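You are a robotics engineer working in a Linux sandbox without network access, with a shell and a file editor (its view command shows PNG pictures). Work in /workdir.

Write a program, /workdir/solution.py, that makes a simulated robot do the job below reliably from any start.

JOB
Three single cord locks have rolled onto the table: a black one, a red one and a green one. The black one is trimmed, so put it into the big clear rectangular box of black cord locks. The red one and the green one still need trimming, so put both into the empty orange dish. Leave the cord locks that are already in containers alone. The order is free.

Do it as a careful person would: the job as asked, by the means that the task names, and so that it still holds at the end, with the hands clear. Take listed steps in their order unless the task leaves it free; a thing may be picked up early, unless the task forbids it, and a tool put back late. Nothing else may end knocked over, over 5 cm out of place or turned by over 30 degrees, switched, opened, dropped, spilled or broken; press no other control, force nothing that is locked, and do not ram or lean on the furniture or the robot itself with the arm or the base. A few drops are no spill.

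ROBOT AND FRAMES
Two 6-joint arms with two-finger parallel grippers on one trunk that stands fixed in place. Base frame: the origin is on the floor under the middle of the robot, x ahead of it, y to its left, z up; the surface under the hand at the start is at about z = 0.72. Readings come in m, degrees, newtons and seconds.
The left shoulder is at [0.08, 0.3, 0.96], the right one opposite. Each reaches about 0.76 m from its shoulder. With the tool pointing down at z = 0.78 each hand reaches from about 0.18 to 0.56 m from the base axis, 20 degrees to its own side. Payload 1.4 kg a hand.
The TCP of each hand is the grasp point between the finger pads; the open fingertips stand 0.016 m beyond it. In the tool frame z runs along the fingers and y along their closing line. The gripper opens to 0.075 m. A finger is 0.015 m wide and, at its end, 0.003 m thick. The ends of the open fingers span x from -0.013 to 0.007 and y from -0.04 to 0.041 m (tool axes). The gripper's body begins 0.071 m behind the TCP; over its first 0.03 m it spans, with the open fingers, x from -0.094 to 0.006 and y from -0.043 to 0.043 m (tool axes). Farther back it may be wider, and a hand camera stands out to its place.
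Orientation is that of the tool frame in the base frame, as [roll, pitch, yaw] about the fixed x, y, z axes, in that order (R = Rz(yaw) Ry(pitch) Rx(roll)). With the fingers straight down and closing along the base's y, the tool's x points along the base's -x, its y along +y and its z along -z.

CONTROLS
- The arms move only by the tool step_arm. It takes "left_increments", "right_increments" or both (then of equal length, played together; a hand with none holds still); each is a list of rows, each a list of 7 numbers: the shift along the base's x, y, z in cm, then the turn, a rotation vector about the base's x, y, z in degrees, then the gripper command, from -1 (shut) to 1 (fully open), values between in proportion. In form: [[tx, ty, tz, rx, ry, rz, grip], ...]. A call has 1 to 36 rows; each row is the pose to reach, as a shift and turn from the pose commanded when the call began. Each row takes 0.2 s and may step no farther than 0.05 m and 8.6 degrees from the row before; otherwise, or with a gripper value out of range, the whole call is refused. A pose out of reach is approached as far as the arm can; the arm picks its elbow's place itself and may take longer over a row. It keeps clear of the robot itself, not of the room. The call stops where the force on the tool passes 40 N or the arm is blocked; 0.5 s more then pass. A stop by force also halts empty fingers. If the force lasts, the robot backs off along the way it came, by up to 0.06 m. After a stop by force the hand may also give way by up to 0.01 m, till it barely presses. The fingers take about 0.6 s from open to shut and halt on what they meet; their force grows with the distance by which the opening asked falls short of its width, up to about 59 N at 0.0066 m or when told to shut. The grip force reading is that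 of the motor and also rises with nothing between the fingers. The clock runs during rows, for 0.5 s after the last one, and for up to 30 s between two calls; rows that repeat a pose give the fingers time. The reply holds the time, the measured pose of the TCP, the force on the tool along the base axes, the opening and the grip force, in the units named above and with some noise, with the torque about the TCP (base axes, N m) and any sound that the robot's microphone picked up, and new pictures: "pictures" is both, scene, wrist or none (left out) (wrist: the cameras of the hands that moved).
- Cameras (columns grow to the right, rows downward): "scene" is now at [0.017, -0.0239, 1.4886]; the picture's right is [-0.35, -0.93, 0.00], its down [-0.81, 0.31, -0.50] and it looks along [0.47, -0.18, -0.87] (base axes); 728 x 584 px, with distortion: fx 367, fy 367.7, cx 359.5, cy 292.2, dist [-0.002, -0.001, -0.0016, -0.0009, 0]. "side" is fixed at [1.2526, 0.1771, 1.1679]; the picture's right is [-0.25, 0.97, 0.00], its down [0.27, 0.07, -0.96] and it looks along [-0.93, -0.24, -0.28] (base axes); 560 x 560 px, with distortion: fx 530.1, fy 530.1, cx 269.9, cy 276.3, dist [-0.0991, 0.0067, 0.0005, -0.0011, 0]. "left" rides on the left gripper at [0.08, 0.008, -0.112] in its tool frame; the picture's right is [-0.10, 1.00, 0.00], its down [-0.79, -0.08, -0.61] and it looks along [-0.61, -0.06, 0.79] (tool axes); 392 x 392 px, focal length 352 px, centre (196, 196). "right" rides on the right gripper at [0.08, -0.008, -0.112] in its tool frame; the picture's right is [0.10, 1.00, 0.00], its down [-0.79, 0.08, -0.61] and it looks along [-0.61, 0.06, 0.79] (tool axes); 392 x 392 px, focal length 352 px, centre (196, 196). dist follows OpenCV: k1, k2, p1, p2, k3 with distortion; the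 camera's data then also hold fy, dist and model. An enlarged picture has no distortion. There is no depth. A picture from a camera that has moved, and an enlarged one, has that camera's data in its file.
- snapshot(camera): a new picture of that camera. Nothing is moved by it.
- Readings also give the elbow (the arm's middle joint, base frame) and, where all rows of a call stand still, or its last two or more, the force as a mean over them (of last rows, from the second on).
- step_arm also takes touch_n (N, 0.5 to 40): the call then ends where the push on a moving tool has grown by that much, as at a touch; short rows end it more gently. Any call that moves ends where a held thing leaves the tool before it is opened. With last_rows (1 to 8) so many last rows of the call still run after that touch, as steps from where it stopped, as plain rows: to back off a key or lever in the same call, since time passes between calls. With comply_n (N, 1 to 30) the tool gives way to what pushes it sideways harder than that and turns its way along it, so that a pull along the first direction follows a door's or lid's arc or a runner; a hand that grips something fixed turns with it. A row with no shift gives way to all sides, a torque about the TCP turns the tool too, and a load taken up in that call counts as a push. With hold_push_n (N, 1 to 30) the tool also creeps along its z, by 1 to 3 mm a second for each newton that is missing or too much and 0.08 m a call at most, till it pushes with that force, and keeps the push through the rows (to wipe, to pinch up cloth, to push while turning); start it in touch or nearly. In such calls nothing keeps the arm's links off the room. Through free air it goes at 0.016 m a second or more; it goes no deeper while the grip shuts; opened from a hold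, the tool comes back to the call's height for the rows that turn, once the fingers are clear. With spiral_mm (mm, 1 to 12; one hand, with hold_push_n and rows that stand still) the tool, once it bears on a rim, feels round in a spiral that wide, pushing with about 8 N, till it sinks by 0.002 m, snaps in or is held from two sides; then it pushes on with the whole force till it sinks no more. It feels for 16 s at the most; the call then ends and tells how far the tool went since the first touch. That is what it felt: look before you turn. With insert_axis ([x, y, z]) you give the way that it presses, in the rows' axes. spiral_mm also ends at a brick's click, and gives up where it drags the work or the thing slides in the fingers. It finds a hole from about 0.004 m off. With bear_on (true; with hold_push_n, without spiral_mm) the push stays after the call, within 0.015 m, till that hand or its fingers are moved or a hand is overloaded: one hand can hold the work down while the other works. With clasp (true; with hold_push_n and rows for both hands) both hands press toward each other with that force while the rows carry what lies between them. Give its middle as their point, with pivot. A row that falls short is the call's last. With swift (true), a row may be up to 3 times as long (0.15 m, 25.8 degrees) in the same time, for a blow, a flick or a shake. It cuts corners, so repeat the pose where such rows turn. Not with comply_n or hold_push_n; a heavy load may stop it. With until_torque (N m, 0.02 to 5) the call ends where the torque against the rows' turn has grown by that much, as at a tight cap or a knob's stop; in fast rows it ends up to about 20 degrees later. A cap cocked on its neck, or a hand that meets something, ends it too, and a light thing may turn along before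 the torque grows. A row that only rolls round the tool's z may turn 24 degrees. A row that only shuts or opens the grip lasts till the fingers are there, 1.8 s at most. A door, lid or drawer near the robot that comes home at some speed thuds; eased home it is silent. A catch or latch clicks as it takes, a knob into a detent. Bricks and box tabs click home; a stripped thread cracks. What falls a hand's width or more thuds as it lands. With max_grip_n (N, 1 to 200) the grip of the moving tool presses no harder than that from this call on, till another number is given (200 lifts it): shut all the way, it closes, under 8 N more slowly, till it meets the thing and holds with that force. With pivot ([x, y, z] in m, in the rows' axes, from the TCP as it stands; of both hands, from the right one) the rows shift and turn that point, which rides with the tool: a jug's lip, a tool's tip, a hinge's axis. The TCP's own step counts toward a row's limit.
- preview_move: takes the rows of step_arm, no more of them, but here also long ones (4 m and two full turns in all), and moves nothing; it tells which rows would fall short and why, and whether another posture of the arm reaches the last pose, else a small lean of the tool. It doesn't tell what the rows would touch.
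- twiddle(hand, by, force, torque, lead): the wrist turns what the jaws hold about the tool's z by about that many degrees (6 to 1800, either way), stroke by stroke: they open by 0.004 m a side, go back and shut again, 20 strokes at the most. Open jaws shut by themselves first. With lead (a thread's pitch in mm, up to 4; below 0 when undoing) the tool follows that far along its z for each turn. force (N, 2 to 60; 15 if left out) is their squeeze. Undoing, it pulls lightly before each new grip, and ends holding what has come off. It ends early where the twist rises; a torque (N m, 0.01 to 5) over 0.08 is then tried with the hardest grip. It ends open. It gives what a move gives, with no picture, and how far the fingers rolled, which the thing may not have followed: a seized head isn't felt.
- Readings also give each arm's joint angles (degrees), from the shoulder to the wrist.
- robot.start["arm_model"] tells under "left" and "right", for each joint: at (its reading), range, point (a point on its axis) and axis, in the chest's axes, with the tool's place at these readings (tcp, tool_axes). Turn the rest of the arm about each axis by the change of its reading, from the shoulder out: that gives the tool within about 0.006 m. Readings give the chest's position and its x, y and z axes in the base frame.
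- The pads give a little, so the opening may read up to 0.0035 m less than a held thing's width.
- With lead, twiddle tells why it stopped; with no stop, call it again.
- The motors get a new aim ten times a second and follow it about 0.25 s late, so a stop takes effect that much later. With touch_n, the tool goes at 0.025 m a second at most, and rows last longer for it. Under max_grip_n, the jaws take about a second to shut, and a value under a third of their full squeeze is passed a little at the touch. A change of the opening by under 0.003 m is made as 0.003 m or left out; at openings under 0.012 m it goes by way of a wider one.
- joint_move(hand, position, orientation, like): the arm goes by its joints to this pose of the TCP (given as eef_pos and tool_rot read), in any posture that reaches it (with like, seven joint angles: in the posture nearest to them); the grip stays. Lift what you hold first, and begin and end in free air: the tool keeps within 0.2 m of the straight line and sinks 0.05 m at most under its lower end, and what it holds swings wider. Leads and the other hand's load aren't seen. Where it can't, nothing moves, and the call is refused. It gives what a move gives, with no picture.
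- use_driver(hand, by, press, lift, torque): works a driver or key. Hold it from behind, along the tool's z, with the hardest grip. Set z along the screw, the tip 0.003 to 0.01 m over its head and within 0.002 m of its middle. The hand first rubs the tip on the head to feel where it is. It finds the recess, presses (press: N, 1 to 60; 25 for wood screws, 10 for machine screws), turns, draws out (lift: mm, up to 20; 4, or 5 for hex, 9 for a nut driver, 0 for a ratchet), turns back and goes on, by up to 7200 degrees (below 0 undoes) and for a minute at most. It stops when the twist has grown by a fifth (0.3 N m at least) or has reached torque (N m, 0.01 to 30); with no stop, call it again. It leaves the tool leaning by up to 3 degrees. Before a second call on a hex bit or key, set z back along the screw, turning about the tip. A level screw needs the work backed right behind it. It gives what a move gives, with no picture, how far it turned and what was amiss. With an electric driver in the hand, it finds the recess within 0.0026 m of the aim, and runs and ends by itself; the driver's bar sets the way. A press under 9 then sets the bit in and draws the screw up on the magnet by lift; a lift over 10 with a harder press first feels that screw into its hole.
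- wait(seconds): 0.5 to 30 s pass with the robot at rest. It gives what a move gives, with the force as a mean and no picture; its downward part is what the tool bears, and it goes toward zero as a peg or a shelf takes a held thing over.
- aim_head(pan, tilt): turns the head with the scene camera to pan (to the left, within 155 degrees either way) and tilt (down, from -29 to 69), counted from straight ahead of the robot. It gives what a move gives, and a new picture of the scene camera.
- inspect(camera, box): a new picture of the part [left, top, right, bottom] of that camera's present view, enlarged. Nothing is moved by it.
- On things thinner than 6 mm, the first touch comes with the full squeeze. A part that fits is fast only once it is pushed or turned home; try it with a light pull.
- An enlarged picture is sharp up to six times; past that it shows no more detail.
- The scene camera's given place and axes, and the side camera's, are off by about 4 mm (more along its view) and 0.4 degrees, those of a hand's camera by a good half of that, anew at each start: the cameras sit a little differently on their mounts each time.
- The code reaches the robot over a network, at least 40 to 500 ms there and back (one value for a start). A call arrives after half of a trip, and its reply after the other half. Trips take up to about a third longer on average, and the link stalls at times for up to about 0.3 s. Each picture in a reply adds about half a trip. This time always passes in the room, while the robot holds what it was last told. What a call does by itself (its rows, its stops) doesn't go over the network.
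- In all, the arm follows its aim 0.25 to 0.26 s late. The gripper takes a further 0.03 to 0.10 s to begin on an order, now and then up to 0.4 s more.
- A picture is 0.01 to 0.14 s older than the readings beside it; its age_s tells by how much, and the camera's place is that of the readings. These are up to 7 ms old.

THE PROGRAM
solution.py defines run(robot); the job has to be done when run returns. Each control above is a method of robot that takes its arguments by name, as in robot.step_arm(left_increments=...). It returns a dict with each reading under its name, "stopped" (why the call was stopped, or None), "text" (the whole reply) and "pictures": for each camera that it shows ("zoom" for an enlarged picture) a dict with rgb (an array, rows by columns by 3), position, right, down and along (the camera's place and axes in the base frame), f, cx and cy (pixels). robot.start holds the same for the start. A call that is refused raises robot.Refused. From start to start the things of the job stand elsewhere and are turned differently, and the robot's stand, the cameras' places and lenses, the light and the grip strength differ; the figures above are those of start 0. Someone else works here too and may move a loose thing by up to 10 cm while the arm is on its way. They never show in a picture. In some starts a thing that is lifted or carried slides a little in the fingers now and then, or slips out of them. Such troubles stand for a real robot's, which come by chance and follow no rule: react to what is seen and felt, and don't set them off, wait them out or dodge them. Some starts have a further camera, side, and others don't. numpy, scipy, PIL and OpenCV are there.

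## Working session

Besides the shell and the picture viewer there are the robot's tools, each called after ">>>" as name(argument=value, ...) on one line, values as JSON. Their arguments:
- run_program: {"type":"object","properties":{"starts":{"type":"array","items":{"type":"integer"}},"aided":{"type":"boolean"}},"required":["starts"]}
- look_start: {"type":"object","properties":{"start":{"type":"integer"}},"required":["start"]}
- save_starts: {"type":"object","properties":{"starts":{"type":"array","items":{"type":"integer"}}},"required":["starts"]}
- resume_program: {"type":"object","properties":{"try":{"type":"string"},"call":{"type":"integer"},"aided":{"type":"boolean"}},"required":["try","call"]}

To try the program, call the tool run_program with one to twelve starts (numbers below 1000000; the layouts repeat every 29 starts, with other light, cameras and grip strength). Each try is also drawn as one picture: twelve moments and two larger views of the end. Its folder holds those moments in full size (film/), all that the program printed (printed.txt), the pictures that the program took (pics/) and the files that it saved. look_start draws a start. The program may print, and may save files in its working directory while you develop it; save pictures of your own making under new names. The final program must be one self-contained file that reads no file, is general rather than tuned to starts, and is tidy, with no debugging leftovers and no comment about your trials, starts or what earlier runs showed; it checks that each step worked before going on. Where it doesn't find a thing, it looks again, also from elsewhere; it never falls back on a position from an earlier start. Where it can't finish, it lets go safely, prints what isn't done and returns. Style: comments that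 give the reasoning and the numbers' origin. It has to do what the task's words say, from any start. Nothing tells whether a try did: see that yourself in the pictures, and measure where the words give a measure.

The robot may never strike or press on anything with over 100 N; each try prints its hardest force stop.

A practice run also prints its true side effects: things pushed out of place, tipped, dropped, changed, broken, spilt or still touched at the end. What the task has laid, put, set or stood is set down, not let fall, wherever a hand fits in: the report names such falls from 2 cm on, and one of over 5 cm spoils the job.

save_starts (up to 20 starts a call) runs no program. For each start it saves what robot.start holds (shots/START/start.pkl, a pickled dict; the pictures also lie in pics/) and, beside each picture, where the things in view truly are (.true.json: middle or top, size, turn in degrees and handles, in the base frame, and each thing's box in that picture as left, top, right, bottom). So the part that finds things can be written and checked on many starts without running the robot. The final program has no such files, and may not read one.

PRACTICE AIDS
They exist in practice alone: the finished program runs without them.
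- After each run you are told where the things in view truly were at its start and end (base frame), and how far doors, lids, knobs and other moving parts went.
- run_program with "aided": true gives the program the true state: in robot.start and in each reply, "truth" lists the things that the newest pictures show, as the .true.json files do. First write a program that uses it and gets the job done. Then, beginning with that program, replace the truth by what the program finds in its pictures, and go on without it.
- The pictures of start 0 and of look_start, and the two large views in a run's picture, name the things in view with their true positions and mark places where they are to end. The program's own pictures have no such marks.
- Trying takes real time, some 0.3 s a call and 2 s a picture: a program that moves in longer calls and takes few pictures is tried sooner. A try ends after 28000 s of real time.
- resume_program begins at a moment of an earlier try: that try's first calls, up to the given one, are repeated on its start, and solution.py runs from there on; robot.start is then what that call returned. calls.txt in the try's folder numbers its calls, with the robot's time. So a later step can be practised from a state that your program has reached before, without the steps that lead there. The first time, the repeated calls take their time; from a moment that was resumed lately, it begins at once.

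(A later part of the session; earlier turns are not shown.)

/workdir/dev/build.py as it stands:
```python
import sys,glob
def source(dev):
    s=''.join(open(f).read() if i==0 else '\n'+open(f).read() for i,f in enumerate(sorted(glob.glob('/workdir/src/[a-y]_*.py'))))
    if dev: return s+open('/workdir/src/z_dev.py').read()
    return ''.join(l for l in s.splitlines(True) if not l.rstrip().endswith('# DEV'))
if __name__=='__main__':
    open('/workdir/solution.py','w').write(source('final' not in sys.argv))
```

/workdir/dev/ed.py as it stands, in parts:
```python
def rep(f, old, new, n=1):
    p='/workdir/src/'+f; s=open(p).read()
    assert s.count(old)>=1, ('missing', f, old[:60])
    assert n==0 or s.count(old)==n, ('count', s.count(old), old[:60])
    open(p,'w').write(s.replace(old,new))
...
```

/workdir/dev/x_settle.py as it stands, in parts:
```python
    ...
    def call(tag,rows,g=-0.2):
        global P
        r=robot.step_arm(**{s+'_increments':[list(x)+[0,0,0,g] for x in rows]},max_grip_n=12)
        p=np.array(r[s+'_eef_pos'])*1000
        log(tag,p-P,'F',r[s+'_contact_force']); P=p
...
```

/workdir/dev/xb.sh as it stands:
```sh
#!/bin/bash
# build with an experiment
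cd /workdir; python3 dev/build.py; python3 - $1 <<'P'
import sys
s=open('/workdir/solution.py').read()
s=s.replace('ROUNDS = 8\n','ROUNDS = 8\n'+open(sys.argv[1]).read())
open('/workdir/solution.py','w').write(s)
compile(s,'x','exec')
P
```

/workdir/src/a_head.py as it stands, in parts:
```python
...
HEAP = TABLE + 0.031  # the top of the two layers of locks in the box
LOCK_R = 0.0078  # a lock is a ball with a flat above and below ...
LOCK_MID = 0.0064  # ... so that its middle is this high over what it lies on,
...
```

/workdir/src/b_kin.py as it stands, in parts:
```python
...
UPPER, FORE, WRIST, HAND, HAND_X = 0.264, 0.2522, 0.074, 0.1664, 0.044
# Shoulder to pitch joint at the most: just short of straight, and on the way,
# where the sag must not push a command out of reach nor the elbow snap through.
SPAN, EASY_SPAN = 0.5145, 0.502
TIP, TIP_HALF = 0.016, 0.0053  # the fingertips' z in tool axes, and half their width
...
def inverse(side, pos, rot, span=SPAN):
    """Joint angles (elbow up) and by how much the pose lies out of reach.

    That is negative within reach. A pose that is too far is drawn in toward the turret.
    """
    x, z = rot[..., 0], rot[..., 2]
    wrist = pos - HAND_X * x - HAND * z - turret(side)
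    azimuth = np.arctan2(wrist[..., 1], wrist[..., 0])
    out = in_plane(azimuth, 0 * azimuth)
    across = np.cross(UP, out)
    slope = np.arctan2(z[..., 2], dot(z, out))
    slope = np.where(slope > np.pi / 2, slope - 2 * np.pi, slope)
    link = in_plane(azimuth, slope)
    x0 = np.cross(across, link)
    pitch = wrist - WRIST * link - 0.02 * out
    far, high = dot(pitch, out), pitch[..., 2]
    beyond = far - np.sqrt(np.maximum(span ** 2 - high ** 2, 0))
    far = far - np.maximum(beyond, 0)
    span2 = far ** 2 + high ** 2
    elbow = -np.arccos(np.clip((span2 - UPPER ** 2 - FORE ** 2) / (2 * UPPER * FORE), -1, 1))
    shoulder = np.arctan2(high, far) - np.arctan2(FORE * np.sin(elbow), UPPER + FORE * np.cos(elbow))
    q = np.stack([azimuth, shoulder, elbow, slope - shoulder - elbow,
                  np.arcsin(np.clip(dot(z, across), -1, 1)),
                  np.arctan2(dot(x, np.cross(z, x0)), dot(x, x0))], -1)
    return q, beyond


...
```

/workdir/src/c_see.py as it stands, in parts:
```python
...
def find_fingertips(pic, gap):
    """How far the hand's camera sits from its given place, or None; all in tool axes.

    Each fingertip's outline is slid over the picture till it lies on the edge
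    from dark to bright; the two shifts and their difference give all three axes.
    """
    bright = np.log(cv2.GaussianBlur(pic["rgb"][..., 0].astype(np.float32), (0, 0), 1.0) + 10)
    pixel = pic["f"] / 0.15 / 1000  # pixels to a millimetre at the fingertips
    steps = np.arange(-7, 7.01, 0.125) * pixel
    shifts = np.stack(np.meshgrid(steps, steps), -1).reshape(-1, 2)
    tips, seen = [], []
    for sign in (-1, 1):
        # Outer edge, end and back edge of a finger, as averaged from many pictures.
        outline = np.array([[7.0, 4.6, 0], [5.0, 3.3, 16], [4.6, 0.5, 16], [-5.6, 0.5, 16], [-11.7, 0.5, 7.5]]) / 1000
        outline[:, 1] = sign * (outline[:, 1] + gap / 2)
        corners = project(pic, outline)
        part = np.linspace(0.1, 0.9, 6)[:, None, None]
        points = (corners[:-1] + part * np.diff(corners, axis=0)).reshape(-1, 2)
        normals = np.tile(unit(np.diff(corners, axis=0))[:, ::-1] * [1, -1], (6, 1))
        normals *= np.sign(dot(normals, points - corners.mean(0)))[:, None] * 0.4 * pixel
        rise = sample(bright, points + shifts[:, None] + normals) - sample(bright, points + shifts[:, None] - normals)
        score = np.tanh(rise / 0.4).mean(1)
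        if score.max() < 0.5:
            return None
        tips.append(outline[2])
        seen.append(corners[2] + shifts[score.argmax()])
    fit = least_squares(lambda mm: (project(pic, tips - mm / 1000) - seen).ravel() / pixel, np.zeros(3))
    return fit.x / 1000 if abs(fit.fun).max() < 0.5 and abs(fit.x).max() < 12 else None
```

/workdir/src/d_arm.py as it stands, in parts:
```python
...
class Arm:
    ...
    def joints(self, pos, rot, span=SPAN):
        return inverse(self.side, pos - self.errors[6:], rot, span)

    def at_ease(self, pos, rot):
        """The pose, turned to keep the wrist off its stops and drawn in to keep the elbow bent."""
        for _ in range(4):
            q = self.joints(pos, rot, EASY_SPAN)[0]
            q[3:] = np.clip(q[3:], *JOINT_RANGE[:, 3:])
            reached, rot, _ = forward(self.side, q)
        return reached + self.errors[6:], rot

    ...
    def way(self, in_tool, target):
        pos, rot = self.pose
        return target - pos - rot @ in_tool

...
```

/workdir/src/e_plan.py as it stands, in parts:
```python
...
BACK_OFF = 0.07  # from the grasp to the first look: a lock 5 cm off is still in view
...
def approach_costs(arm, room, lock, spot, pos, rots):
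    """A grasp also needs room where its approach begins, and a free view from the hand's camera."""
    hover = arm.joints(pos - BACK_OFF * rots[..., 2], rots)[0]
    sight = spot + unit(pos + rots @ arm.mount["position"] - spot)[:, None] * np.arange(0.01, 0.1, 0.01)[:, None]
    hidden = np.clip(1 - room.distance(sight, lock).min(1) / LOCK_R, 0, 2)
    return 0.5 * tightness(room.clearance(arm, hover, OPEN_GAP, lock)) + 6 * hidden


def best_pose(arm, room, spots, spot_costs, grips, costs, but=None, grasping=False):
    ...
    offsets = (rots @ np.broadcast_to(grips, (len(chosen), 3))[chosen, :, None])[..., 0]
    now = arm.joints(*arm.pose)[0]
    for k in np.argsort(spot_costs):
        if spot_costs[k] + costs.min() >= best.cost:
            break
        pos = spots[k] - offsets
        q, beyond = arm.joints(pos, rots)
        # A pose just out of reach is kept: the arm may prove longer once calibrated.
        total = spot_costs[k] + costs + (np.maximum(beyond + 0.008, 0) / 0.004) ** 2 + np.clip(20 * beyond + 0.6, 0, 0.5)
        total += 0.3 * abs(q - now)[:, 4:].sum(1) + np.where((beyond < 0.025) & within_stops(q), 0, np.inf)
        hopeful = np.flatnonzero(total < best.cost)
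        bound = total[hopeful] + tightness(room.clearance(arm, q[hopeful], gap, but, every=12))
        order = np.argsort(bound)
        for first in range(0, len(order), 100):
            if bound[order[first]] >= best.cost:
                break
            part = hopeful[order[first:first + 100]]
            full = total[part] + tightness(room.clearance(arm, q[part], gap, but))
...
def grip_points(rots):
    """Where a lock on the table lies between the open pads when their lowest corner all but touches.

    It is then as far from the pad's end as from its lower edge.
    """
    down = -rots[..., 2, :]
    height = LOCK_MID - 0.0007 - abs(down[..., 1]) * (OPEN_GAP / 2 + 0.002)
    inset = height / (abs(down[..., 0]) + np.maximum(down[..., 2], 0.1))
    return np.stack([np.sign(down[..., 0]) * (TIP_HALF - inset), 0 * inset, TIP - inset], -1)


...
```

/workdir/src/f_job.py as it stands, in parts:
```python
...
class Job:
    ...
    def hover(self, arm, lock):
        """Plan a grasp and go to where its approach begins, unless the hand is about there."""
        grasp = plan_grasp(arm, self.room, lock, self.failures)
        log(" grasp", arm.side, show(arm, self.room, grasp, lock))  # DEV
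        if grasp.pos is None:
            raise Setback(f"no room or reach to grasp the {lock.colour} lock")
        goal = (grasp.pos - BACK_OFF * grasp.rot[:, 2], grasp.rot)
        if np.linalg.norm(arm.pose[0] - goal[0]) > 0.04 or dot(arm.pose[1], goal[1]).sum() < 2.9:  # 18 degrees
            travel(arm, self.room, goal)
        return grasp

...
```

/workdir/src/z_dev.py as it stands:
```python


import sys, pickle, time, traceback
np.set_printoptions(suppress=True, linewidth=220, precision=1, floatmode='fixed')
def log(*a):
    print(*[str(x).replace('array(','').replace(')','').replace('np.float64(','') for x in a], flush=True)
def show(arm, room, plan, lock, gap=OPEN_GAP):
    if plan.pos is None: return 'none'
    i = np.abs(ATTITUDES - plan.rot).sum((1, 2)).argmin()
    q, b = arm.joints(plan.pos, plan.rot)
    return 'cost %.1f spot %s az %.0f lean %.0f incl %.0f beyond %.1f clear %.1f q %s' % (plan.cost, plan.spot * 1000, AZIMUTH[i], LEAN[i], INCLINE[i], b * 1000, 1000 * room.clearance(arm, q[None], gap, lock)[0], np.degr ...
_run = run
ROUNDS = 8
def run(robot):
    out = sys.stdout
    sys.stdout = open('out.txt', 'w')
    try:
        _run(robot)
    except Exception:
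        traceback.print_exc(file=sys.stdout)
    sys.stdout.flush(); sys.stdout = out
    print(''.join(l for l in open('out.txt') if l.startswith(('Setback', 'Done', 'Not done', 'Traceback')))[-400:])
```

>>> run_program(starts=[11,7], aided=true)

```text
start 11: the program ran to its end; ended at 175 s after 207 calls; force stops 0; side effects: none; picture: runs/032_start11/film.png
truly, at the start (base frame, m): cord lock middle [0.52, 0.243, 0.726], turned -29.0 degrees; storage box middle [0.672, -0.117, 0.788], turned -98.0 degrees; cord lock middle [0.568, 0.156, 0.726], turned -73.0 degrees; plastic dish middle [0.359, 0.12, 0.739], turned 156.0 degrees; cord lock middle [0.643, 0.196, 0.726], turned 122.0 degrees; black cord lock plunger middle [0.526, 0.24, 0.726], slid to -0.0 (shut 0.0, open 0.003); red cord lock plunger middle [0.57, 0.149, 0.726], slid to -0.0 (shut 0.0, open 0.003); green cord lock plunger middle [0.639, 0.202, 0.726], slid to -0.0 (shut 0.0, open 0.003); kitchen scale tare button middle [0.559, -0.57, 0.739], slid to -0.0 (shut 0.0, open 0.002); power bank plug middle [0.427, 0.406, 0.548], turned 136.0 degrees; power bank key middle [0.419, 0.444, 0.561], slid to -0.0 (shut 0.0, open 0.001); power lead middle [0.501, 0.361, 0.547]; kitchen scale middle [0.645, -0.515, 0.729], turned -90.0 degrees; record key middle [0.562, 0.367, 0.561], slid to -0.0 (shut 0.0, open 0.001); carrying loop middle [0.49, 0.4, 0.535]; recorder plug middle [0.593, 0.34, 0.55], turned 156.0 degrees
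truly, at the end (base frame, m): cord lock middle [0.52, 0.243, 0.726], turned -29.0 degrees; storage box middle [0.672, -0.117, 0.788], turned -98.0 degrees; cord lock middle [0.566, 0.156, 0.726], turned -71.0 degrees; plastic dish middle [0.359, 0.12, 0.739], turned 156.0 degrees; cord lock middle [0.643, 0.196, 0.726], turned 122.0 degrees; red cord lock plunger middle [0.569, 0.149, 0.726], slid to -0.0 (shut 0.0, open 0.003); black cord lock plunger middle [0.526, 0.24, 0.726], slid to -0.0 (shut 0.0, open 0.003); green cord lock plunger middle [0.639, 0.202, 0.726], slid to -0.0 (shut 0.0, open 0.003); recorder plug middle [0.593, 0.34, 0.55], turned 156.0 degrees; record key middle [0.562, 0.367, 0.561], slid to -0.0 (shut 0.0, open 0.001); power lead middle [0.501, 0.361, 0.547]; recorder fan middle [0.59, 0.384, 0.553], turned to 0.0 degrees (shut 0.0, open 360.0); kitchen scale tare button middle [0.559, -0.57, 0.739], slid to -0.0 (shut 0.0, open 0.002); data recorder middle [0.598, 0.383, 0.54], turned 156.0 degrees; carrying loop middle [0.49, 0.4, 0.535]; power bank plug middle [0.427, 0.406, 0.548], turned 136.0 degrees
truly, parts that move: black cord lock plunger slides from 0 (shut) to 3 (open) mm: -0 at the start, -0 to -0 on the way, -0 at the end; red cord lock plunger slides from 0 (shut) to 3 (open) mm: -0 at the start, -0 to -0 on the way, -0 at the end; green cord lock plunger slides from 0 (shut) to 3 (open) mm: -0 at the start, -0 to -0 on the way, -0 at the end; kitchen scale tare button slides from 0 (shut) to 2 (open) mm: -0 at the start, -0 to -0 on the way, -0 at the end; power bank key slides from 0 (shut) to 1 (open) mm: -0 at the start, -0 to -0 on the way, -0 at the end; record key slides from 0 (shut) to 1 (open) mm: -0 at the start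, -0 to -0 on the way, -0 at the end; recorder fan turns from 0 (shut) to 360 (open) degrees: 0 at the start, 0 to 0 on the way, 0 at the end

start 7: the program ran to its end; ended at 166 s after 178 calls; force stops 0; side effects: none; picture: runs/032_start7/film.png
truly, at the start (base frame, m): cord lock middle [0.606, 0.087, 0.726], turned -139.0 degrees; storage box middle [0.692, -0.13, 0.788], turned -14.0 degrees; cord lock middle [0.663, 0.221, 0.726], turned 123.0 degrees; plastic dish middle [0.341, 0.033, 0.739], turned 58.0 degrees; cord lock middle [0.51, 0.145, 0.726], turned 122.0 degrees; green cord lock plunger middle [0.506, 0.151, 0.726], slid to -0.0 (shut 0.0, open 0.003); red cord lock plunger middle [0.659, 0.227, 0.726], slid to -0.0 (shut 0.0, open 0.003); power lead middle [0.451, 0.311, 0.547]; power bank plug middle [0.377, 0.356, 0.548], turned 136.0 degrees; record key middle [0.512, 0.317, 0.561], slid to -0.0 (shut 0.0, open 0.001); carrying loop middle [0.44, 0.35, 0.535]; recorder fan middle [0.54, 0.334, 0.553], turned to 0.0 degrees (shut 0.0, open 360.0); kitchen scale middle [0.595, -0.565, 0.729], turned -90.0 degrees; recorder plug middle [0.543, 0.29, 0.55], turned 156.0 degrees; power bank middle [0.424, 0.421, 0.54], turned 136.0 degrees; kitchen scale tare button middle [0.509, -0.62, 0.739], slid to -0.0 (shut 0.0, open 0.002)
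truly, at the end (base frame, m): cord lock middle [0.606, 0.087, 0.726], turned -139.0 degrees; storage box middle [0.692, -0.13, 0.788], turned -14.0 degrees; cord lock middle [0.663, 0.221, 0.726], turned 123.0 degrees; plastic dish middle [0.341, 0.033, 0.739], turned 58.0 degrees; cord lock middle [0.507, 0.145, 0.726], turned 121.0 degrees; black cord lock plunger middle [0.601, 0.082, 0.726], slid to -0.0 (shut 0.0, open 0.003); green cord lock plunger middle [0.504, 0.151, 0.726], slid to -0.0 (shut 0.0, open 0.003); red cord lock plunger middle [0.659, 0.227, 0.726], slid to -0.0 (shut 0.0, open 0.003); recorder plug middle [0.543, 0.29, 0.55], turned 156.0 degrees; kitchen scale tare button middle [0.509, -0.62, 0.739], slid to -0.0 (shut 0.0, open 0.002); record key middle [0.512, 0.317, 0.561], slid to -0.0 (shut 0.0, open 0.001); recorder fan middle [0.54, 0.334, 0.553], turned to 0.0 degrees (shut 0.0, open 360.0); data recorder middle [0.548, 0.333, 0.54], turned 156.0 degrees; power lead middle [0.451, 0.311, 0.547]; kitchen scale middle [0.595, -0.565, 0.729], turned -90.0 degrees; carrying loop middle [0.44, 0.35, 0.535]
truly, parts that move: green cord lock plunger slides from 0 (shut) to 3 (open) mm: -0 at the start, -0 to -0 on the way, -0 at the end; red cord lock plunger slides from 0 (shut) to 3 (open) mm: -0 at the start, -0 to -0 on the way, -0 at the end; record key slides from 0 (shut) to 1 (open) mm: -0 at the start, -0 to -0 on the way, -0 at the end; recorder fan turns from 0 (shut) to 360 (open) degrees: 0 at the start, 0 to 0 on the way, 0 at the end; kitchen scale tare button slides from 0 (shut) to 2 (open) mm: -0 at the start, -0 to -0 on the way, -0 at the end; black cord lock plunger slides from 0 (shut) to 3 (open) mm: -0 at the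 start, -0 to -0 on the way, -0 at the end
```

```bash
cd /workdir && for r in runs/032_start*; do echo $r; grep "^LOOK\|^TOUCH\|^sb [^x]\|Trace" $r/out.txt | sed 's/gap [^ ]* //;s/ball.*//;s/^LOOK \[[^ ]* [^ ]* / z/' | awk '/^ z/{printf "%s|",$0;next}{print "\n"$0}' | sed 's/ t \[[^]]*\] miss \[ *[^ ]* *[^ ]* */ m/g'; done; grep -m3 mount runs/032_start11/out.txt; grep mount runs/032_start11/out.txt | sed -n 3,8p
```

```text
runs/032_start11
 z740.5] m1.0] | z737.8] m4.1] | z735.8] m5.1] | z735.7] m5.3] |
TOUCH black down [-28.8  -8.3 999.6] t [ 0.1 -1.3  5.3] mount [ 0.0 -0.5 -2.2]
 z741.0] m0.6] | z737.7] m3.6] | z736.8] m4.6] | z736.5] m4.6] |
TOUCH black down [-360.9   -0.9  932.6] t [1.6 1.0 7.6] mount [ 0.1 -0.5 -2.2]
 z741.9] m0.6] | z738.7] m3.5] | z738.2] m4.2] | z738.0] m4.1] |
TOUCH black down [326.0  -3.1 945.4] t [0.8 0.2 7.3] mount [ 0.1 -0.5 -2.2]
 z740.1] m0.3] | z739.0] m1.4] | z738.8] m1.3] | z738.5] m1.3] |
TOUCH black down [699.4  -5.8 714.7] t [ 0.4  0.1 11.2] mount [ 0.1 -0.5 -2.2]
 z740.4] m-0.8] | z738.3] m1.2] | z738.0] m1.3] | z737.7] m1.4] |
TOUCH red down [696.7  15.1 717.2] t [ 0.4  1.1 11.2] mount [ 0.1 -0.5 -2.2]
 z742.8] m-0.3] | z739.5] m3.1] | z738.0] m3.4] | z737.8] m3.2] |
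TOUCH red down [307.5  14.6 951.4] t [-1.1 -0.5  9.0] mount [ 0.1 -0.5 -2.2]
runs/032_start7
 z740.3] m2.4] | z737.9] m4.6] | z735.7] m7.1] | z735.5] m7.0] |
TOUCH green down [-64.6 -48.4 996.7] t [-0.6  0.5  4.4] mount [ 2.4  1.7 -6.3]
 z741.4] m1.7] | z738.7] m4.1] | z737.3] m5.6] | z737.0] m5.5] |
TOUCH green down [-328.8   31.4  943.9] t [-2.0  2.2  5.7] mount [ 2.3  1.7 -6.3]
 z743.9] m0.7] | z741.4] m3.0] | z738.8] m5.6] | z738.6] m5.6] |
TOUCH green down [283.9 -74.6 956.0] t [-2.9  0.9  8.0] mount [ 2.3  1.7 -6.3]
 z737.8] m0.7] | z736.5] m1.9] | z736.3] m1.8] | z736.0] m2.0] |
TOUCH green down [688.0  26.6 725.2] t [ 0.2  0.9 10.8] mount [ 2.3  1.7 -6.3]
 z93.9 736.1] m1.8] | z93.7 735.7] m1.7] | z93.4 735.7] m1.7] | z93.3 735.4] m1.7] |
TOUCH black down [703.3  24.6 710.5] t [ 1.6 -0.3  9.9] mount [ 2.3  1.7 -6.3]

sb no room or reach to grasp the black lock
   mount left None
   mount right [2.0 0.9 0.8]
   mount left [-0.2 -0.6 -1.6]
   mount left [-0.2 -0.6 -1.6]
   mount left [-0.2 -0.6 -1.7]
   mount left [ 0.0 -0.5 -2.2]
   mount left [ 0.1 -0.5 -2.2]
   mount left [ 0.1 -0.5 -2.2]
   mount left None
```

```bash
cd /workdir && cat > dev/mounts.py <<'E'
import sys,re,glob,numpy as np
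seen={}
for f in sorted(glob.glob('runs/02[1-9]_start*/out.txt')):
    L=[l for l in open(f) if l.startswith('   mount')]
    for k,side in enumerate(('left','right')):
        v=[np.array([float(x) for x in re.search(r'\[(.*)\]',l).group(1).split()]) if '[' in l else None for l in L if side in l]
        if not v: continue
        rest=[x for x in v[1:] if x is not None]
        if rest: seen[(f.split('start')[1].split('/')[0],side)]=(v[0],np.median(rest,0),np.std(rest,0))
s=np.array([-0.5,0,0.866])
A=[]
for k,(a,b,sd) in seen.items():
    print(k,None if a is None else (a@s).round(1),(b@s).round(1),b.round(1),sd.round(1))
    A.append([np.nan if a is None else a@s,b@s,*b])
A=np.array(A); print(np.nanmean(A,0),np.nanstd(A,0),np.nanmean(A[:,0]-A[:,1]))
E
python3 dev/mounts.py; sed -n 1,40p dev/x_scale.py
```

```text
('1', 'left') None -10.2 [ 4.9 -1.6 -9. ] [0.3 0.  0.6]
('1', 'right') 2.6 0.6 [-2.5  0.  -0.7] [0.2 0.  0.4]
('17', 'left') None 0.0 [-0.1  0.4  0. ] [0.2 0.  0.4]
('18', 'left') None -0.5 [-3.6  1.5 -2.6] [0.1 0.  0.2]
('18', 'right') -4.8 -7.2 [ 3.2 -1.  -6.6] [0.2 0.  0.5]
('27', 'left') None -3.7 [ 1.6 -1.7 -3.3] [0.5 0.1 1. ]
('27', 'right') -3.8 -6.9 [ 3.2  0.6 -6.1] [0.  0.1 0.4]
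('0', 'left') None -1.5 [-0.2 -3.1 -1.9] [0. 0. 0.]
('3', 'left') None -3.0 [ 1.4  0.4 -2.6] [0.1 0.  0.4]
('3', 'right') 6.3 3.8 [-2.7 -3.3  2.8] [0.3 0.  0.5]
('4', 'left') None -3.5 [-0.6 -0.8 -4.4] [0.2 0.  0.5]
('4', 'right') -4.4 -6.5 [ 2.  -2.7 -6.4] [0.1 0.  0.4]
('6', 'left') None -8.2 [ 5.8  0.4 -6.2] [0.3 0.1 0.5]
('6', 'right') -0.1 -1.6 [ 2.5  0.8 -0.4] [0.1 0.  0.3]
('7', 'left') None -5.4 [ 1.8  1.7 -5.2] [0.3 0.1 0.6]
('11', 'left') None -2.0 [ 0.1 -0.5 -2.2] [0.1 0.  0.2]
('11', 'right') -0.3 -2.8 [ 3.2  0.9 -1.5] [0.1 0.  0.2]
('13', 'left') None 1.8 [-1.8  1.3  1. ] [0.3 0.1 0.5]
('13', 'right') -3.7 -6.2 [ 3.2 -1.6 -5.4] [0.1 0.1 0.3]
('7', 'right') -0.2 -2.8 [ 1.6  0.9 -2.3] [0.2 0.  0.3]
('8', 'left') None -3.7 [ 0.2  0.4 -4.2] [0.2 0.  0.4]
[-0.91542222 -3.3117619   1.09761905 -0.32619048 -3.19047619] [3.47943988 3.40587493 2.42852474 1.46958198 2.82979972] 2.387988888888889

def _run(robot):
    job=Job(robot); job.clear_hands(); job.survey()
    done=0
    for lock in job.room.locks:
        for arm in job.arms:
            g=plan_grasp(arm,job.room,lock)
            if g.cost>1.2 or done>=2: continue
            done+=1
            arm.set_gap(OPEN_GAP); job.hover(arm,lock)
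            t=job.sight(arm,lock,lock.pos,0.05); target=arm.pose[0]+arm.pose[1]@t
            rot=g.rot; view=rot@unit(np.array([0,0,0.03])-arm.mount['position'])
            base=target-rot@np.array([0,0,0.03])+0.01*UP
            for back in (0.0,0.14,0.0,0.14):
                arm.go(base-back*view+back*0.3*UP,rot,0.012); robot.wait(seconds=0.5)
                d=np.linalg.norm(arm.camera()['position']-target)
                pic=arm.zoom(target[None],0.03); b=find_lock(pic,target,0.025,lock.colour)
                if b is None: log('none'); continue
                pic=arm.zoom(b[None],0.03); b=find_lock(pic,b,0.01,lock.colour)
                raw=arm.reading[0]+arm.reading[1]@arm.mount['position']
                log('SCALE',arm.side,lock.colour,round(pic['f']),*(raw*1000).round(2),*((b-pic['position'])*1000).round(2))
            if done==2:
                job.pick(arm,lock)
                arm.go(arm.pose[0]+0.03*UP,arm.pose[1])
                for n in (2,3,5,8,12,20,3):
                    r=robot.step_arm(**{arm.side+'_increments':[[0,0,0,0,0,0,-1]]*6},max_grip_n=n)
                    log('GAP',n,r[arm.side+'_finger_gap'],r[arm.side+'_finger_force'])
                robot.inspect(camera=arm.side,box=[130,130,262,262])
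                return
            job.park(arm)
```

```bash
cd /workdir && grep -n "SPAN\|span" src/*.py dev/t_plan.py | grep -v "^src/b_kin.py.*span2"; cat dev/t_plan.py; python3 dev/build.py; python3 dev/t_plan.py 2>&1 | head -3
```

```text
src/b_kin.py:10:SPAN, EASY_SPAN = 0.5145, 0.502
src/b_kin.py:51:def inverse(side, pos, rot, span=SPAN):
src/b_kin.py:67:    beyond = far - np.sqrt(np.maximum(span ** 2 - high ** 2, 0))
src/d_arm.py:83:    def joints(self, pos, rot, span=SPAN):
src/d_arm.py:84:        return inverse(self.side, pos - self.errors[6:], rot, span)
src/d_arm.py:89:            q = self.joints(pos, rot, EASY_SPAN)[0]
src/d_arm.py:141:    def line(self, start, end, bow=0.0, span=SPAN):
src/d_arm.py:153:        return self.joints(pos, forward(self.side, qa + part * (qb - qa))[1], span)[0]
src/e_plan.py:209:            across = arm.line(up, over, bow, EASY_SPAN)
import sys,pickle,json,time
sys.path.insert(0,'/workdir/dev')
from build import source
from kin import layouts
exec(source(True))
_log=log
class R: pass
LAY=layouts()
def setup(i):
    global log
    r=R(); r.start=pickle.load(open(f'/workdir/shots/{i}/start.pkl','rb')); l=LAY[i]
    log=lambda *a:None
    j=Job(r); y=np.radians(l['box']['yaw'])
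    box=Box(np.array(l['box']['centre'][:2]),np.array([[np.cos(y),np.sin(y)],[-np.sin(y),np.cos(y)]]))
    locks=[Lock(c,np.array(t['centre']),t['yaw'],True) for c,t in zip(('black','red','green'),l['locks'])]
    j.room=Room(np.array(l['dish']['centre'][:2]),box,locks)
    j.room.table=ConvexHull([*box.corners(.02),*(j.room.dish+DISH_FLOOR_R*circle(12)),*[k.pos[:2] for k in locks]])
    return j
if __name__=='__main__':
  for i in map(int,sys.argv[1:]):
    j=setup(i); room=j.room; t0=time.time(); print('==',i,end=' ')
    while room.locks:
        l,arm,d=j.choose()
        g=plan_grasp(arm,room,l,[]); c=g.cost; G=grip_points(g.rot)
        sh=lambda p,gap=OPEN_GAP:show(arm,room,p,l,gap).split(' q ')[0].replace('cost ','c').replace('spot ','').replace('lean ','L').replace('incl ','I').replace('beyond ','b').replace('clear ','cl').replace('az ','A').replace('.0','')
        if d==j.to_dish: p=plan_dish(arm,room,l,g,G)
        elif d==j.to_box: p=plan_box(arm,room,G)
        else: p=plan_relay(arm,j.arms[1-j.arms.index(arm)],room,l,g,G)
        if d!=j.to_dish or c>4: print(l.colour[0],arm.side[0],sh(g),'>',d.__name__[3:],sh(p,RELEASE_GAP if d==j.to_box else OPEN_GAP))
        if d==j.to_table: l.pos=p.spot; l.plunger+=azimuth_of(p.rot)-azimuth_of(g.rot)
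        else: room.locks=[k for k in room.locks if k is not l]
```

```bash
cd /workdir && (python3 dev/t_plan.py $(seq 0 28) > /tmp/plan_old.txt 2>&1 &) ; sleep 5; python3 - <<'E'
import sys; sys.path.insert(0,'dev')
from ed import rep
rep('b_kin','''# Shoulder to pitch joint at the most: just short of straight, and on the way,
# where the sag must not push a command out of reach nor the elbow snap through.
SPAN, EASY_SPAN = 0.5145, 0.502''','''# The elbow's least bend at full stretch, and on the way. Under some 15 degrees
# the joints' friction can read as 40 N at the tool, and the sag can put a command out of reach.
LEAST_BEND, EASY_BEND = np.radians([10, 27])''') if False else None
print(open('dev/ed.py').read())
E
```

```text
def rep(f, old, new, n=1):
    p='/workdir/src/'+f; s=open(p).read()
    assert s.count(old)>=1, ('missing', f, old[:60])
    assert n==0 or s.count(old)==n, ('count', s.count(old), old[:60])
    open(p,'w').write(s.replace(old,new))
def cut(f, start, end, new):
    """replace from start up to (not including) end; end None = to the file's end"""
    p='/workdir/src/'+f; s=open(p).read()
    i=s.index(start); j=len(s) if end is None else s.index(end,i+1)
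    open(p,'w').write(s[:i]+new+s[j:])
```

```bash
cd /workdir && cp -r src /tmp/src_bak_029 && python3 - <<'E'
import sys; sys.path.insert(0,'dev')
from ed import rep
rep('b_kin.py','''# Shoulder to pitch joint at the most: just short of straight, and on the way,
# where the sag must not push a command out of reach nor the elbow snap through.
SPAN, EASY_SPAN = 0.5145, 0.502''','''# The elbow's bend at full stretch, and its least on the way. Under some 15
# degrees the joints' friction can read as 40 N at the tool, which stops a call.
LEAST_BEND, EASY_BEND = np.radians([10, 27])''')
rep('b_kin.py','def inverse(side, pos, rot, span=SPAN):','def inverse(side, pos, rot, bend=LEAST_BEND):')
rep('b_kin.py','''    beyond = far - np.sqrt(np.maximum(span ** 2 - high ** 2, 0))
''','''    beyond = far - np.sqrt(np.maximum(UPPER ** 2 + FORE ** 2 + 2 * UPPER * FORE * np.cos(bend) - high ** 2, 0))
''')
rep('b_kin.py','''    span2 = far ** 2 + high ** 2
    elbow = -np.arccos(np.clip((span2 - UPPER ** 2 - FORE ** 2) / (2 * UPPER * FORE), -1, 1))''','''    elbow = -np.arccos(np.clip((far ** 2 + high ** 2 - UPPER ** 2 - FORE ** 2) / (2 * UPPER * FORE), -1, 1))''')
rep('d_arm.py','''    def joints(self, pos, rot, span=SPAN):
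        return inverse(self.side, pos - self.errors[6:], rot, span)''','''    def joints(self, pos, rot, bend=LEAST_BEND):
        """True joint angles for a true pose; the bend that counts is the one that the robot reads."""
        return inverse(self.side, pos - self.errors[6:], rot, bend - self.errors[2])''')
rep('d_arm.py','self.joints(pos, rot, EASY_SPAN)','self.joints(pos, rot, EASY_BEND)')
rep('d_arm.py','bow=0.0, span=SPAN','bow=0.0, bend=LEAST_BEND')
rep('d_arm.py','(qb - qa))[1], span)','(qb - qa))[1], bend)')
rep('e_plan.py','bow, EASY_SPAN','bow, EASY_BEND')
rep('e_plan.py','''        total = spot_costs[k] + costs + (np.maximum(beyond + 0.008, 0) / 0.004) ** 2 + np.clip(20 * beyond + 0.6, 0, 0.5)
''','''        total = spot_costs[k] + costs + (np.maximum(beyond + 0.016, 0) / 0.0065) ** 2
''')
rep('e_plan.py','''    hover = arm.joints(pos - BACK_OFF * rots[..., 2], rots)[0]''','''    hover = arm.joints(pos - BACK_OFF * rots[..., 2], rots, EASY_BEND)[0]''')
rep('f_job.py','goal = (grasp.pos - BACK_OFF * grasp.rot[:, 2], grasp.rot)','goal = arm.at_ease(grasp.pos - BACK_OFF * grasp.rot[:, 2], grasp.rot)')
rep('c_see.py','[[7.0, 4.6, 0], [5.0, 3.3, 16], [4.6, 0.5, 16], [-5.6, 0.5, 16], [-11.7, 0.5, 7.5]]','[[7.0, 4.2, 0], [5.0, 2.9, 16], [4.6, 0.1, 16], [-5.6, 0.1, 16], [-11.7, 0.1, 7.5]]')
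rep('a_head.py','LOCK_R = 0.0078','LOCK_R = 0.0079')
rep('e_plan.py','LOCK_MID - 0.0007 -','LOCK_MID - 0.001 -')
E
sleep 100; python3 dev/t_plan.py $(seq 0 28) > /tmp/plan_new.txt 2>&1; paste -d'\n' <(cat /tmp/plan_old.txt | sed 's/\[[^]]*\]//g' | tr '\n' '|' | sed 's/== /\n== /g' | tail -n +2) <(cat /tmp/plan_new.txt | sed 's/\[[^]]*\]//g'| tr '\n' '|' | sed 's/== /\n   /g' | tail -n +2) | sed 's/  */ /g;s/ A[-0-9]*//g' | cut -c1-260
```

```text
== 0 b l c4 L44 I0 b-6.6 cl21.6 > table c1.5 L44 I0 b-83.5 cl25.1|b r c0.2 L20 I0 b-31.2 cl29.3 > box c0.5 L-5 I-28 b-39 cl28.9|
 0 b l c4.1 L44 I7 b-13.8 cl23.6 > table c1.4 L44 I7 b-91.2 cl28.1|b r c0.2 L20 I0 b-30.8 cl29.6 > box c0.4 L0 I-28 b-24 cl29.6|
== 1 b l c0.6 L35 I0 b-33.8 cl48.3 > table c2.4 L35 I0 b-66.9 cl24.2|b r c0.2 L20 I0 b-35.1 cl33.9 > box c4.6 L52 I-21 b-10 cl15.6|
 1 b l c0.6 L35 I0 b-33.5 cl48.6 > table c1.7 L35 I0 b-147.7 cl24.8|b r c0.2 L20 I0 b-18.4 cl47.7 > box c5 L52 I-21 b-9.9 cl15.8|
== 2 b l c1.1 L-20 I0 b-34.5 cl25.8 > box c0.9 L10 I-42 b-26.3 cl25|
 2 b l c1.2 L-20 I0 b-34.4 cl25.7 > box c0.8 L10 I-42 b-26.2 cl24.8|
== 3 b l c0.9 L25 I0 b-40.6 cl23 > table c1.2 L25 I0 b-38.4 cl30.3|b r c0.1 L15 I0 b-44 cl39.4 > box c0.4 L5 I-35 b-30 cl30.5|
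 3 b l c0.8 L20 I0 b-18.6 cl23 > table c1.2 L20 I0 b-14.2 cl32.3|b r c0.1 L15 I0 b-23.1 cl30.3 > box c0.4 L10 I-28 b-21 cl31.6|
== 4 b l c1.3 L42 I0 b-12.2 cl30 > table c1.6 L42 I0 b-121.5 cl30.4|b r c0.2 L15 I0 b-28.8 cl28.8 > box c0.4 L15 I35 b-35.8 cl32.7|
 4 b l c1.3 L44 I0 b-19.1 cl25 > table c3.5 L44 I0 b-169.4 cl25.4|b r c1.1 L35 I0 b-19.9 cl31 > box c0.3 L30 I-7 b-19.4 cl29|
== 5 b l c0.5 L25 I0 b-34.6 cl62.2 > table c1.3 L25 I0 b-36.2 cl30|b r c0.2 L20 I0 b-31.2 cl33 > box c0.6 L-10 I28 b-30.1 cl29.2|
 5 b l c0.5 L25 I0 b-34.2 cl62.5 > table c1.3 L25 I0 b-35.9 cl30.3|b r c0.2 L20 I0 b-30.8 cl33.1 > box c0.5 L0 I28 b-18 cl29|
== 6 b l c3.8 L44 I0 b-20.7 cl24.7 > table c1.8 L44 I0 b-224.7 cl25.1|b r c0.3 L20 I0 b-36.6 cl35.9 > box c0.4 L10 I-28 b-38.7 cl36.8|
 6 b l c3.6 L44 I0 b-20.4 cl25 > table c1.9 L44 I0 b-167.3 cl25.4|b r c0.3 L20 I0 b-17.5 cl32.6 > box c0.3 L5 I-21 b-26.9 cl29.6|
== 7 b l c5 L44 I0 b-10.2 cl22 > table c1.7 L44 I0 b-151.3 cl25.1|b r c0.6 L30 I0 b-26.5 cl33.6 > box c0.9 L5 I42 b-32.5 cl24.7|
 7 b l c5.1 L44 I7 b-17.8 cl26.1 > table c1.5 L44 I7 b-158.6 cl28.1|b r c0.5 L30 I0 b-26.2 cl33.8 > box c0.9 L5 I42 b-32.5 cl24.7|
== 8 b l c0.7 L-10 I0 b-28.9 cl55.5 > box c2.1 L-5 I42 b-14.3 cl19.2|
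 8 b l c0.6 L20 I0 b-20.6 cl65.4 > box c1.7 L-10 I35 b-15.4 cl19.4|
== 9 b l c2.8 L46 I0 b-6.4 cl19.3 > box c2.3 L-10 I-35 b-20.7 cl23|
 9 b l c3.9 L48 I0 b-13.1 cl14.1 > box c2.1 L-10 I-35 b-20.6 cl23|
== 10 b l c0.2 L15 I0 b-39.7 cl57.3 > table c1.6 L15 I0 b-61.6 cl25.7|b r c0.3 L10 I0 b-26.4 cl31.4 > box c0.6 L5 I35 b-29.4 cl28.8|
 10 b l c0.1 L10 I0 b-18 cl57 > table c1.5 L10 I0 b-56.7 cl27.8|b r c0.2 L10 I0 b-25.9 cl31.4 > box c0.6 L-5 I35 b-25.4 cl29.2|
== 11 b l c0.1 L5 I0 b-48.8 cl63.1 > table c2.3 L5 I0 b-16.9 cl35.2|b r c0.4 L10 I0 b-56.9 cl27.4 > box c0.6 L-5 I35 b-31.7 cl29.9|
 11 b l c0 L0 I0 b-26.9 cl66.5 > table c3.1 L5 I0 b-14.2 cl35.4|b r c0.4 L10 I0 b-56.5 cl28.4 > box c0.5 L10 I-35 b-15 cl26.9|
== 12 b l c1.3 L0 I0 b-28 cl19.9 > box c1.4 L10 I-42 b-12.9 cl24.3|
 12 b l c1.3 L0 I0 b-27.5 cl19.9 > box c1.2 L10 I-42 b-13 cl24.5|
== 13 b l c3.7 L42 I0 b-15.6 cl28.1 > table c7.2 L42 I14 b-93.9 cl24.2|b r c1.6 L44 I0 b-182.4 cl22.4 > box c2.9 L35 I-35 b-8 cl21.2|
 13 b l c3.5 L42 I0 b-15.4 cl28 > table c7.1 L42 I14 b-93.6 cl24.3|b r c1.5 L44 I0 b-182.2 cl22.5 > box c3.8 L40 I-35 b-15.6 cl16|
== 14 b l c6.7 L48 I0 b-7.7 cl13.8 > box c3.7 L-15 I-42 b-8.7 cl17.5|
 14 b l c7.8 L48 I7 b-9.5 cl17 > table c3.6 L44 I7 b-90.3 cl26.6|b r c0.4 L10 I0 b-45.1 cl29.4 > box c0.6 L10 I35 b-19.6 cl29.4|
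== 15 b l c1.3 L-20 I0 b-8.9 cl38 > table c1.4 L-20 I0 b-75.3 cl37.9|b r c0.1 L15 I0 b-32.8 cl29.1 > box c0.3 L10 I-14 b-30.2 cl28.2|
 15 b l c1.3 L-10 I0 b-14.7 cl55.8 > table c1.4 L-10 I0 b-83.4 cl56.2|b r c0.2 L20 I0 b-19.1 cl29.1 > box c0.2 L15 I-7 b-19.8 cl33|
== 16 b l c2.1 L-20 I0 b-17.2 cl38 > box c0.7 L0 I-42 b-30.2 cl27.4|
 16 b l c1.9 L-20 I0 b-16.9 cl38.3 > box c0.7 L0 I-42 b-30 cl27.6|
== 17 b l c2.8 L25 I-7 b-80.2 cl20.1 > box c4.6 L5 I35 b-9.1 cl13.4|
 17 b l c2.8 L25 I-7 b-79.9 cl20.1 > box c5 L-10 I42 b-11.3 cl13.2|
== 18 b l c3.3 L35 I0 b-21 cl48.3 > table c2.2 L35 I0 b-156.4 cl27.7|b r c0.5 L20 I0 b-27.4 cl29.3 > box c5.8 L-10 I-42 b-6.5 cl11|
 18 b l c3.1 L35 I0 b-20.7 cl48.6 > table c2.2 L35 I0 b-156.1 cl27.8|b r c0.4 L20 I0 b-27 cl29.4 > box c7.2 L-20 I35 b-18.3 cl6.5|
== 19 b l c3.7 L46 I-7 b-58.9 cl19 > table c4.1 L44 I-7 b-14.1 cl24.8|b r c0.9 L40 I0 b-173.4 cl29.7 > box c0.9 L-5 I35 b-14.3 cl27.4|
 19 b l c3.7 L46 I-7 b-58.7 cl19 > table c3.9 L44 I-7 b-13.9 cl24.9|b r c0.9 L40 I0 b-173.2 cl29.7 > box c0.7 L-5 I35 b-14.2 cl27.4|
== 20 b l c0.7 L35 I0 b-31 cl48.3 > table c1.4 L35 I0 b-113.1 cl38.4|b r c0.2 L20 I0 b-30.9 cl47.3 > box c0.4 L15 I21 b-38.1 cl30.8|
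 20 b l c0.7 L35 I0 b-27.9 cl48.6 > table c1.3 L35 I0 b-42.6 cl30.5|b r c0.2 L20 I0 b-15.6 cl58 > box c0.4 L10 I21 b-25.6 cl31.1|
== 21 g l c9.1 L46 I-14 b-14.1 cl17.6 > dish c0.7 L35 I-14 b-261.1 cl23.6|b l c16.5 L52 I14 b-2.1 cl8.4 > table c5.1 L42 I14 b-146.4 cl22|b r c0.6 L0 I0 b-87.8 cl32.4 > box c0.8 L5 I42 b-22.4 cl25.6|
 21 g l c8.9 L46 I-14 b-13.8 cl17.6 > dish c0.6 L35 I-14 b-260.8 cl23.8|b l c18.4 L52 I14 b-1.9 cl8.7 > table c5.1 L42 I14 b-146.1 cl22.3|b r c0.6 L0 I0 b-87.6 cl32.3 > box c0.7 L5 I42 b-22.3 cl25.8|
== 22 b l c0.1 L5 I0 b-38.5 cl30.4 > table c1.8 L5 I0 b-60.7 cl34.3|b r c0.5 L25 I0 b-23.3 cl30.4 > box c0.6 L-10 I28 b-36.5 cl28.2|
 22 b l c0.1 L5 I0 b-38 cl30.3 > table c1.7 L5 I0 b-60.3 cl34.4|b r c0.4 L25 I0 b-22.9 cl30.4 > box c0.5 L0 I28 b-22.6 cl27.9|
== 23 b r c1.1 L42 I0 b-21.6 cl28.4 > box c0.4 L10 I-35 b-33.4 cl28.2|r l c4.8 L44 I0 b-6.6 cl24.1 > dish c0.9 L35 I0 b-119.5 cl21|
 23 b r c0.9 L42 I0 b-21.3 cl28.4 > box c0.4 L15 I-35 b-27 cl30.1|r l c4.6 L44 I0 b-18.7 cl20.5 > dish c0.9 L35 I0 b-119.2 cl21.2|
== 24 b l c1.3 L42 I0 b-31.6 cl27.5 > table c2.7 L42 I0 b-61.6 cl27|b r c1.9 L44 I0 b-10.1 cl25.1 > box c0.4 L5 I-35 b-38.2 cl29.5|
 24 b l c1.3 L42 I0 b-31.3 cl27.5 > table c2.6 L42 I0 b-89.7 cl27.4|b r c1.1 L40 I0 b-16.3 cl28.1 > box c0.4 L15 I-21 b-17.5 cl30.1|
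== 25 b l c0.7 L-10 I0 b-30.6 cl35.8 > table c1.3 L-10 I0 b-28.5 cl47.5|b r c0.5 L25 I0 b-21.9 cl32 > box c0.5 L0 I35 b-30.6 cl30.2|
 25 b l c0.6 L20 I0 b-24.4 cl45.7 > table c1 L20 I0 b-57.8 cl36.2|b r c0.3 L25 I0 b-21.5 cl32.2 > box c0.4 L0 I-35 b-17.7 cl33.7|
== 26 b l c0.2 L20 I0 b-33.3 cl65.1 > table c1 L20 I0 b-35.4 cl42.3|b r c0.2 L20 I0 b-31.2 cl47.9 > box c0.7 L10 I-35 b-26.3 cl29.2|
 26 b l c0.2 L20 I0 b-32.9 cl65.4 > table c0.9 L20 I0 b-28.6 cl47.5|b r c0.3 L25 I0 b-17.7 cl36.3 > box c0.5 L-5 I-35 b-19.1 cl30.6|
== 27 b l c2.4 L46 I0 b-122.2 cl19.3 > table c2.9 L44 I0 b-27.1 cl22.7|b r c0.7 L30 I0 b-33.6 cl27.4 > box c5.7 L10 I-35 b-11.5 cl10.1|
 27 b l c2.4 L46 I0 b-121.9 cl19.6 > table c2.8 L44 I0 b-26.8 cl22.8|b r c0.7 L30 I0 b-33.2 cl27.4 > box c5.8 L10 I-35 b-11.2 cl10.3|
== 28 b l c2.7 L46 I0 b-7.3 cl19.3 > box c8.3 L35 I-14 b-12.8 cl2.6|
 28 b l c3.8 L48 I0 b-14 cl14.1 > box c8.1 L35 I-14 b-12.5 cl2.9|
```

```bash
cd /workdir && python3 - <<'E'
import sys; sys.path.insert(0,'dev')
from ed import rep
rep('e_plan.py','(np.maximum(beyond + 0.016, 0) / 0.0065) ** 2','(np.maximum(beyond + 0.014, 0) / 0.006) ** 2')
E
python3 dev/t_plan.py 18 13 14 2>&1 | sed 's/\[[^]]*\]//g'; dev/xb.sh exp/touch.py
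```

```text
== 18 b l c3.1  A0 L35 I0 b-20.7 cl48.6 > table c2.2  A-22 L35 I0 b-156.1 cl27.8
b r c0.4  A75 L20 I0 b-27 cl29.4 > box c6.8  A135 L-10 I-42 b-6.5 cl10.9
== 13 b l c3.4  A-15 L42 I0 b-15.4 cl28 > table c7.1  A-45 L42 I14 b-93.6 cl24.3
b r c1.5  A30 L44 I0 b-182.2 cl22.5 > box c3.5  A75 L35 I-35 b-7.9 cl21.1
== 14 b l c7.3  A-15 L48 I7 b-9.5 cl17 > table c3.6  A30 L44 I7 b-90.3 cl26.6
b r c0.4  A98 L10 I0 b-45.1 cl29.4 > box c0.5  A-75 L0 I35 b-13.2 cl32.7
```

>>> run_program(starts=[40], aided=true)

```text
start 40: the program ran to its end; ended at 208 s after 206 calls; force stops 0; side effects: none; picture: runs/033_start40/film.png
truly, at the start (base frame, m): cord lock middle [0.52, 0.243, 0.726], turned -29.0 degrees; storage box middle [0.672, -0.117, 0.788], turned -98.0 degrees; cord lock middle [0.568, 0.156, 0.726], turned -73.0 degrees; plastic dish middle [0.359, 0.12, 0.739], turned 156.0 degrees; cord lock middle [0.643, 0.196, 0.726], turned 122.0 degrees; black cord lock plunger middle [0.526, 0.24, 0.726], slid to -0.0 (shut 0.0, open 0.003); green cord lock plunger middle [0.639, 0.202, 0.726], slid to -0.0 (shut 0.0, open 0.003); kitchen scale tare button middle [0.559, -0.57, 0.739], slid to -0.0 (shut 0.0, open 0.002); power bank plug middle [0.427, 0.406, 0.548], turned 136.0 degrees; power bank key middle [0.419, 0.444, 0.561], slid to -0.0 (shut 0.0, open 0.001); power lead middle [0.501, 0.361, 0.547]; kitchen scale middle [0.645, -0.515, 0.729], turned -90.0 degrees; record key middle [0.562, 0.367, 0.561], slid to -0.0 (shut 0.0, open 0.001); carrying loop middle [0.49, 0.4, 0.535]; recorder plug middle [0.593, 0.34, 0.55], turned 156.0 degrees; power bank middle [0.474, 0.471, 0.54], turned 136.0 degrees
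truly, at the end (base frame, m): cord lock middle [0.52, 0.243, 0.726], turned -29.0 degrees; storage box middle [0.672, -0.117, 0.788], turned -98.0 degrees; cord lock middle [0.567, 0.156, 0.726], turned -73.0 degrees; plastic dish middle [0.359, 0.12, 0.739], turned 156.0 degrees; cord lock middle [0.643, 0.196, 0.726], turned 122.0 degrees; red cord lock plunger middle [0.569, 0.149, 0.726], slid to -0.0 (shut 0.0, open 0.003); black cord lock plunger middle [0.526, 0.24, 0.726], slid to -0.0 (shut 0.0, open 0.003); green cord lock plunger middle [0.639, 0.202, 0.726], slid to -0.0 (shut 0.0, open 0.003); recorder plug middle [0.593, 0.34, 0.55], turned 156.0 degrees; record key middle [0.562, 0.367, 0.561], slid to -0.0 (shut 0.0, open 0.001); power lead middle [0.501, 0.361, 0.547]; recorder fan middle [0.59, 0.384, 0.553], turned to 0.0 degrees (shut 0.0, open 360.0); kitchen scale tare button middle [0.559, -0.57, 0.739], slid to -0.0 (shut 0.0, open 0.002); data recorder middle [0.598, 0.383, 0.54], turned 156.0 degrees; carrying loop middle [0.49, 0.4, 0.535]; power bank plug middle [0.427, 0.406, 0.548], turned 136.0 degrees
truly, parts that move: black cord lock plunger slides from 0 (shut) to 3 (open) mm: -0 at the start, -0 to -0 on the way, -0 at the end; green cord lock plunger slides from 0 (shut) to 3 (open) mm: -0 at the start, -0 to -0 on the way, -0 at the end; kitchen scale tare button slides from 0 (shut) to 2 (open) mm: -0 at the start, -0 to -0 on the way, -0 at the end; power bank key slides from 0 (shut) to 1 (open) mm: -0 at the start, -0 to -0 on the way, -0 at the end; record key slides from 0 (shut) to 1 (open) mm: -0 at the start, -0 to -0 on the way, -0 at the end; recorder fan turns from 0 (shut) to 360 (open) degrees: 0 at the start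, 0 to 0 on the way, 0 at the end; red cord lock plunger slides from 0 (shut) to 3 (open) mm: -0 at the start, -0 to -0 on the way, -0 at the end
```

```bash
cd /workdir && for r in runs/033_start*; do echo $r; grep "^LOOK\|^TOUCH\|^sb [^x]\|Trace" $r/out.txt | sed 's/gap [^ ]* //;s/ball.*//;s/^LOOK \[[^ ]* [^ ]* / z/' | awk '/^ z/{printf "%s|",$0;next}{print "\n"$0}' | sed 's/ t \[[^]]*\] miss \[ *[^ ]* *[^ ]* */ m/g'; done; python3 dev/build.py
```

```text
runs/033_start40
 z736.4] m-0.1] | z736.2] m0.3] | z736.1] m0.0] | z735.9] m0.3] |
TOUCH black down [-12.9   8.0 999.9] t [-0.6 -0.2 10.5] mount [-3.2  1.0 -0.9]
 z737.3] m-0.7] | z736.6] m-53.6] | z736.4] m-143.9] | z736.2] m-264.5] |
TOUCH black down [-365.5   -0.1  930.8] t [-144.1  -16.0  239.9] mount [-3.2  1.0 -0.9]
 z738.3] m-0.6] | z738.1] m-0.4] | z737.9] m-0.6] | z737.7] m-0.4] |
TOUCH black down [333.4 -10.1 942.7] t [ 1.4 -0.2 12.2] mount [-3.1  1.0 -1.2]
 z738.3] m-0.3] | z738.1] m-0.1] | z737.7] m-0.0] | z737.3] m0.1] |
TOUCH black down [701.8  -5.6 712.3] t [ 1.7 -0.3 12.0] mount [-3.0  1.1 -1.4]
 z737.5] m-0.3] | z737.3] m-0.3] | z737.0] m-0.1] | z736.6] m0.0] |
TOUCH red down [682.1  10.5 731.2] t [ 0.3  0.7 13.5] mount [-3.1  1.0 -0.9]
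 z737.9] m-1.2] | z737.5] m-1.1] | z737.3] m-0.2] | z737.4] m-0.1] |
TOUCH red down [335.0  -4.5 942.2] t [ 1.9 -0.2 11.7] mount [-3.1  1.0 -0.9]
```

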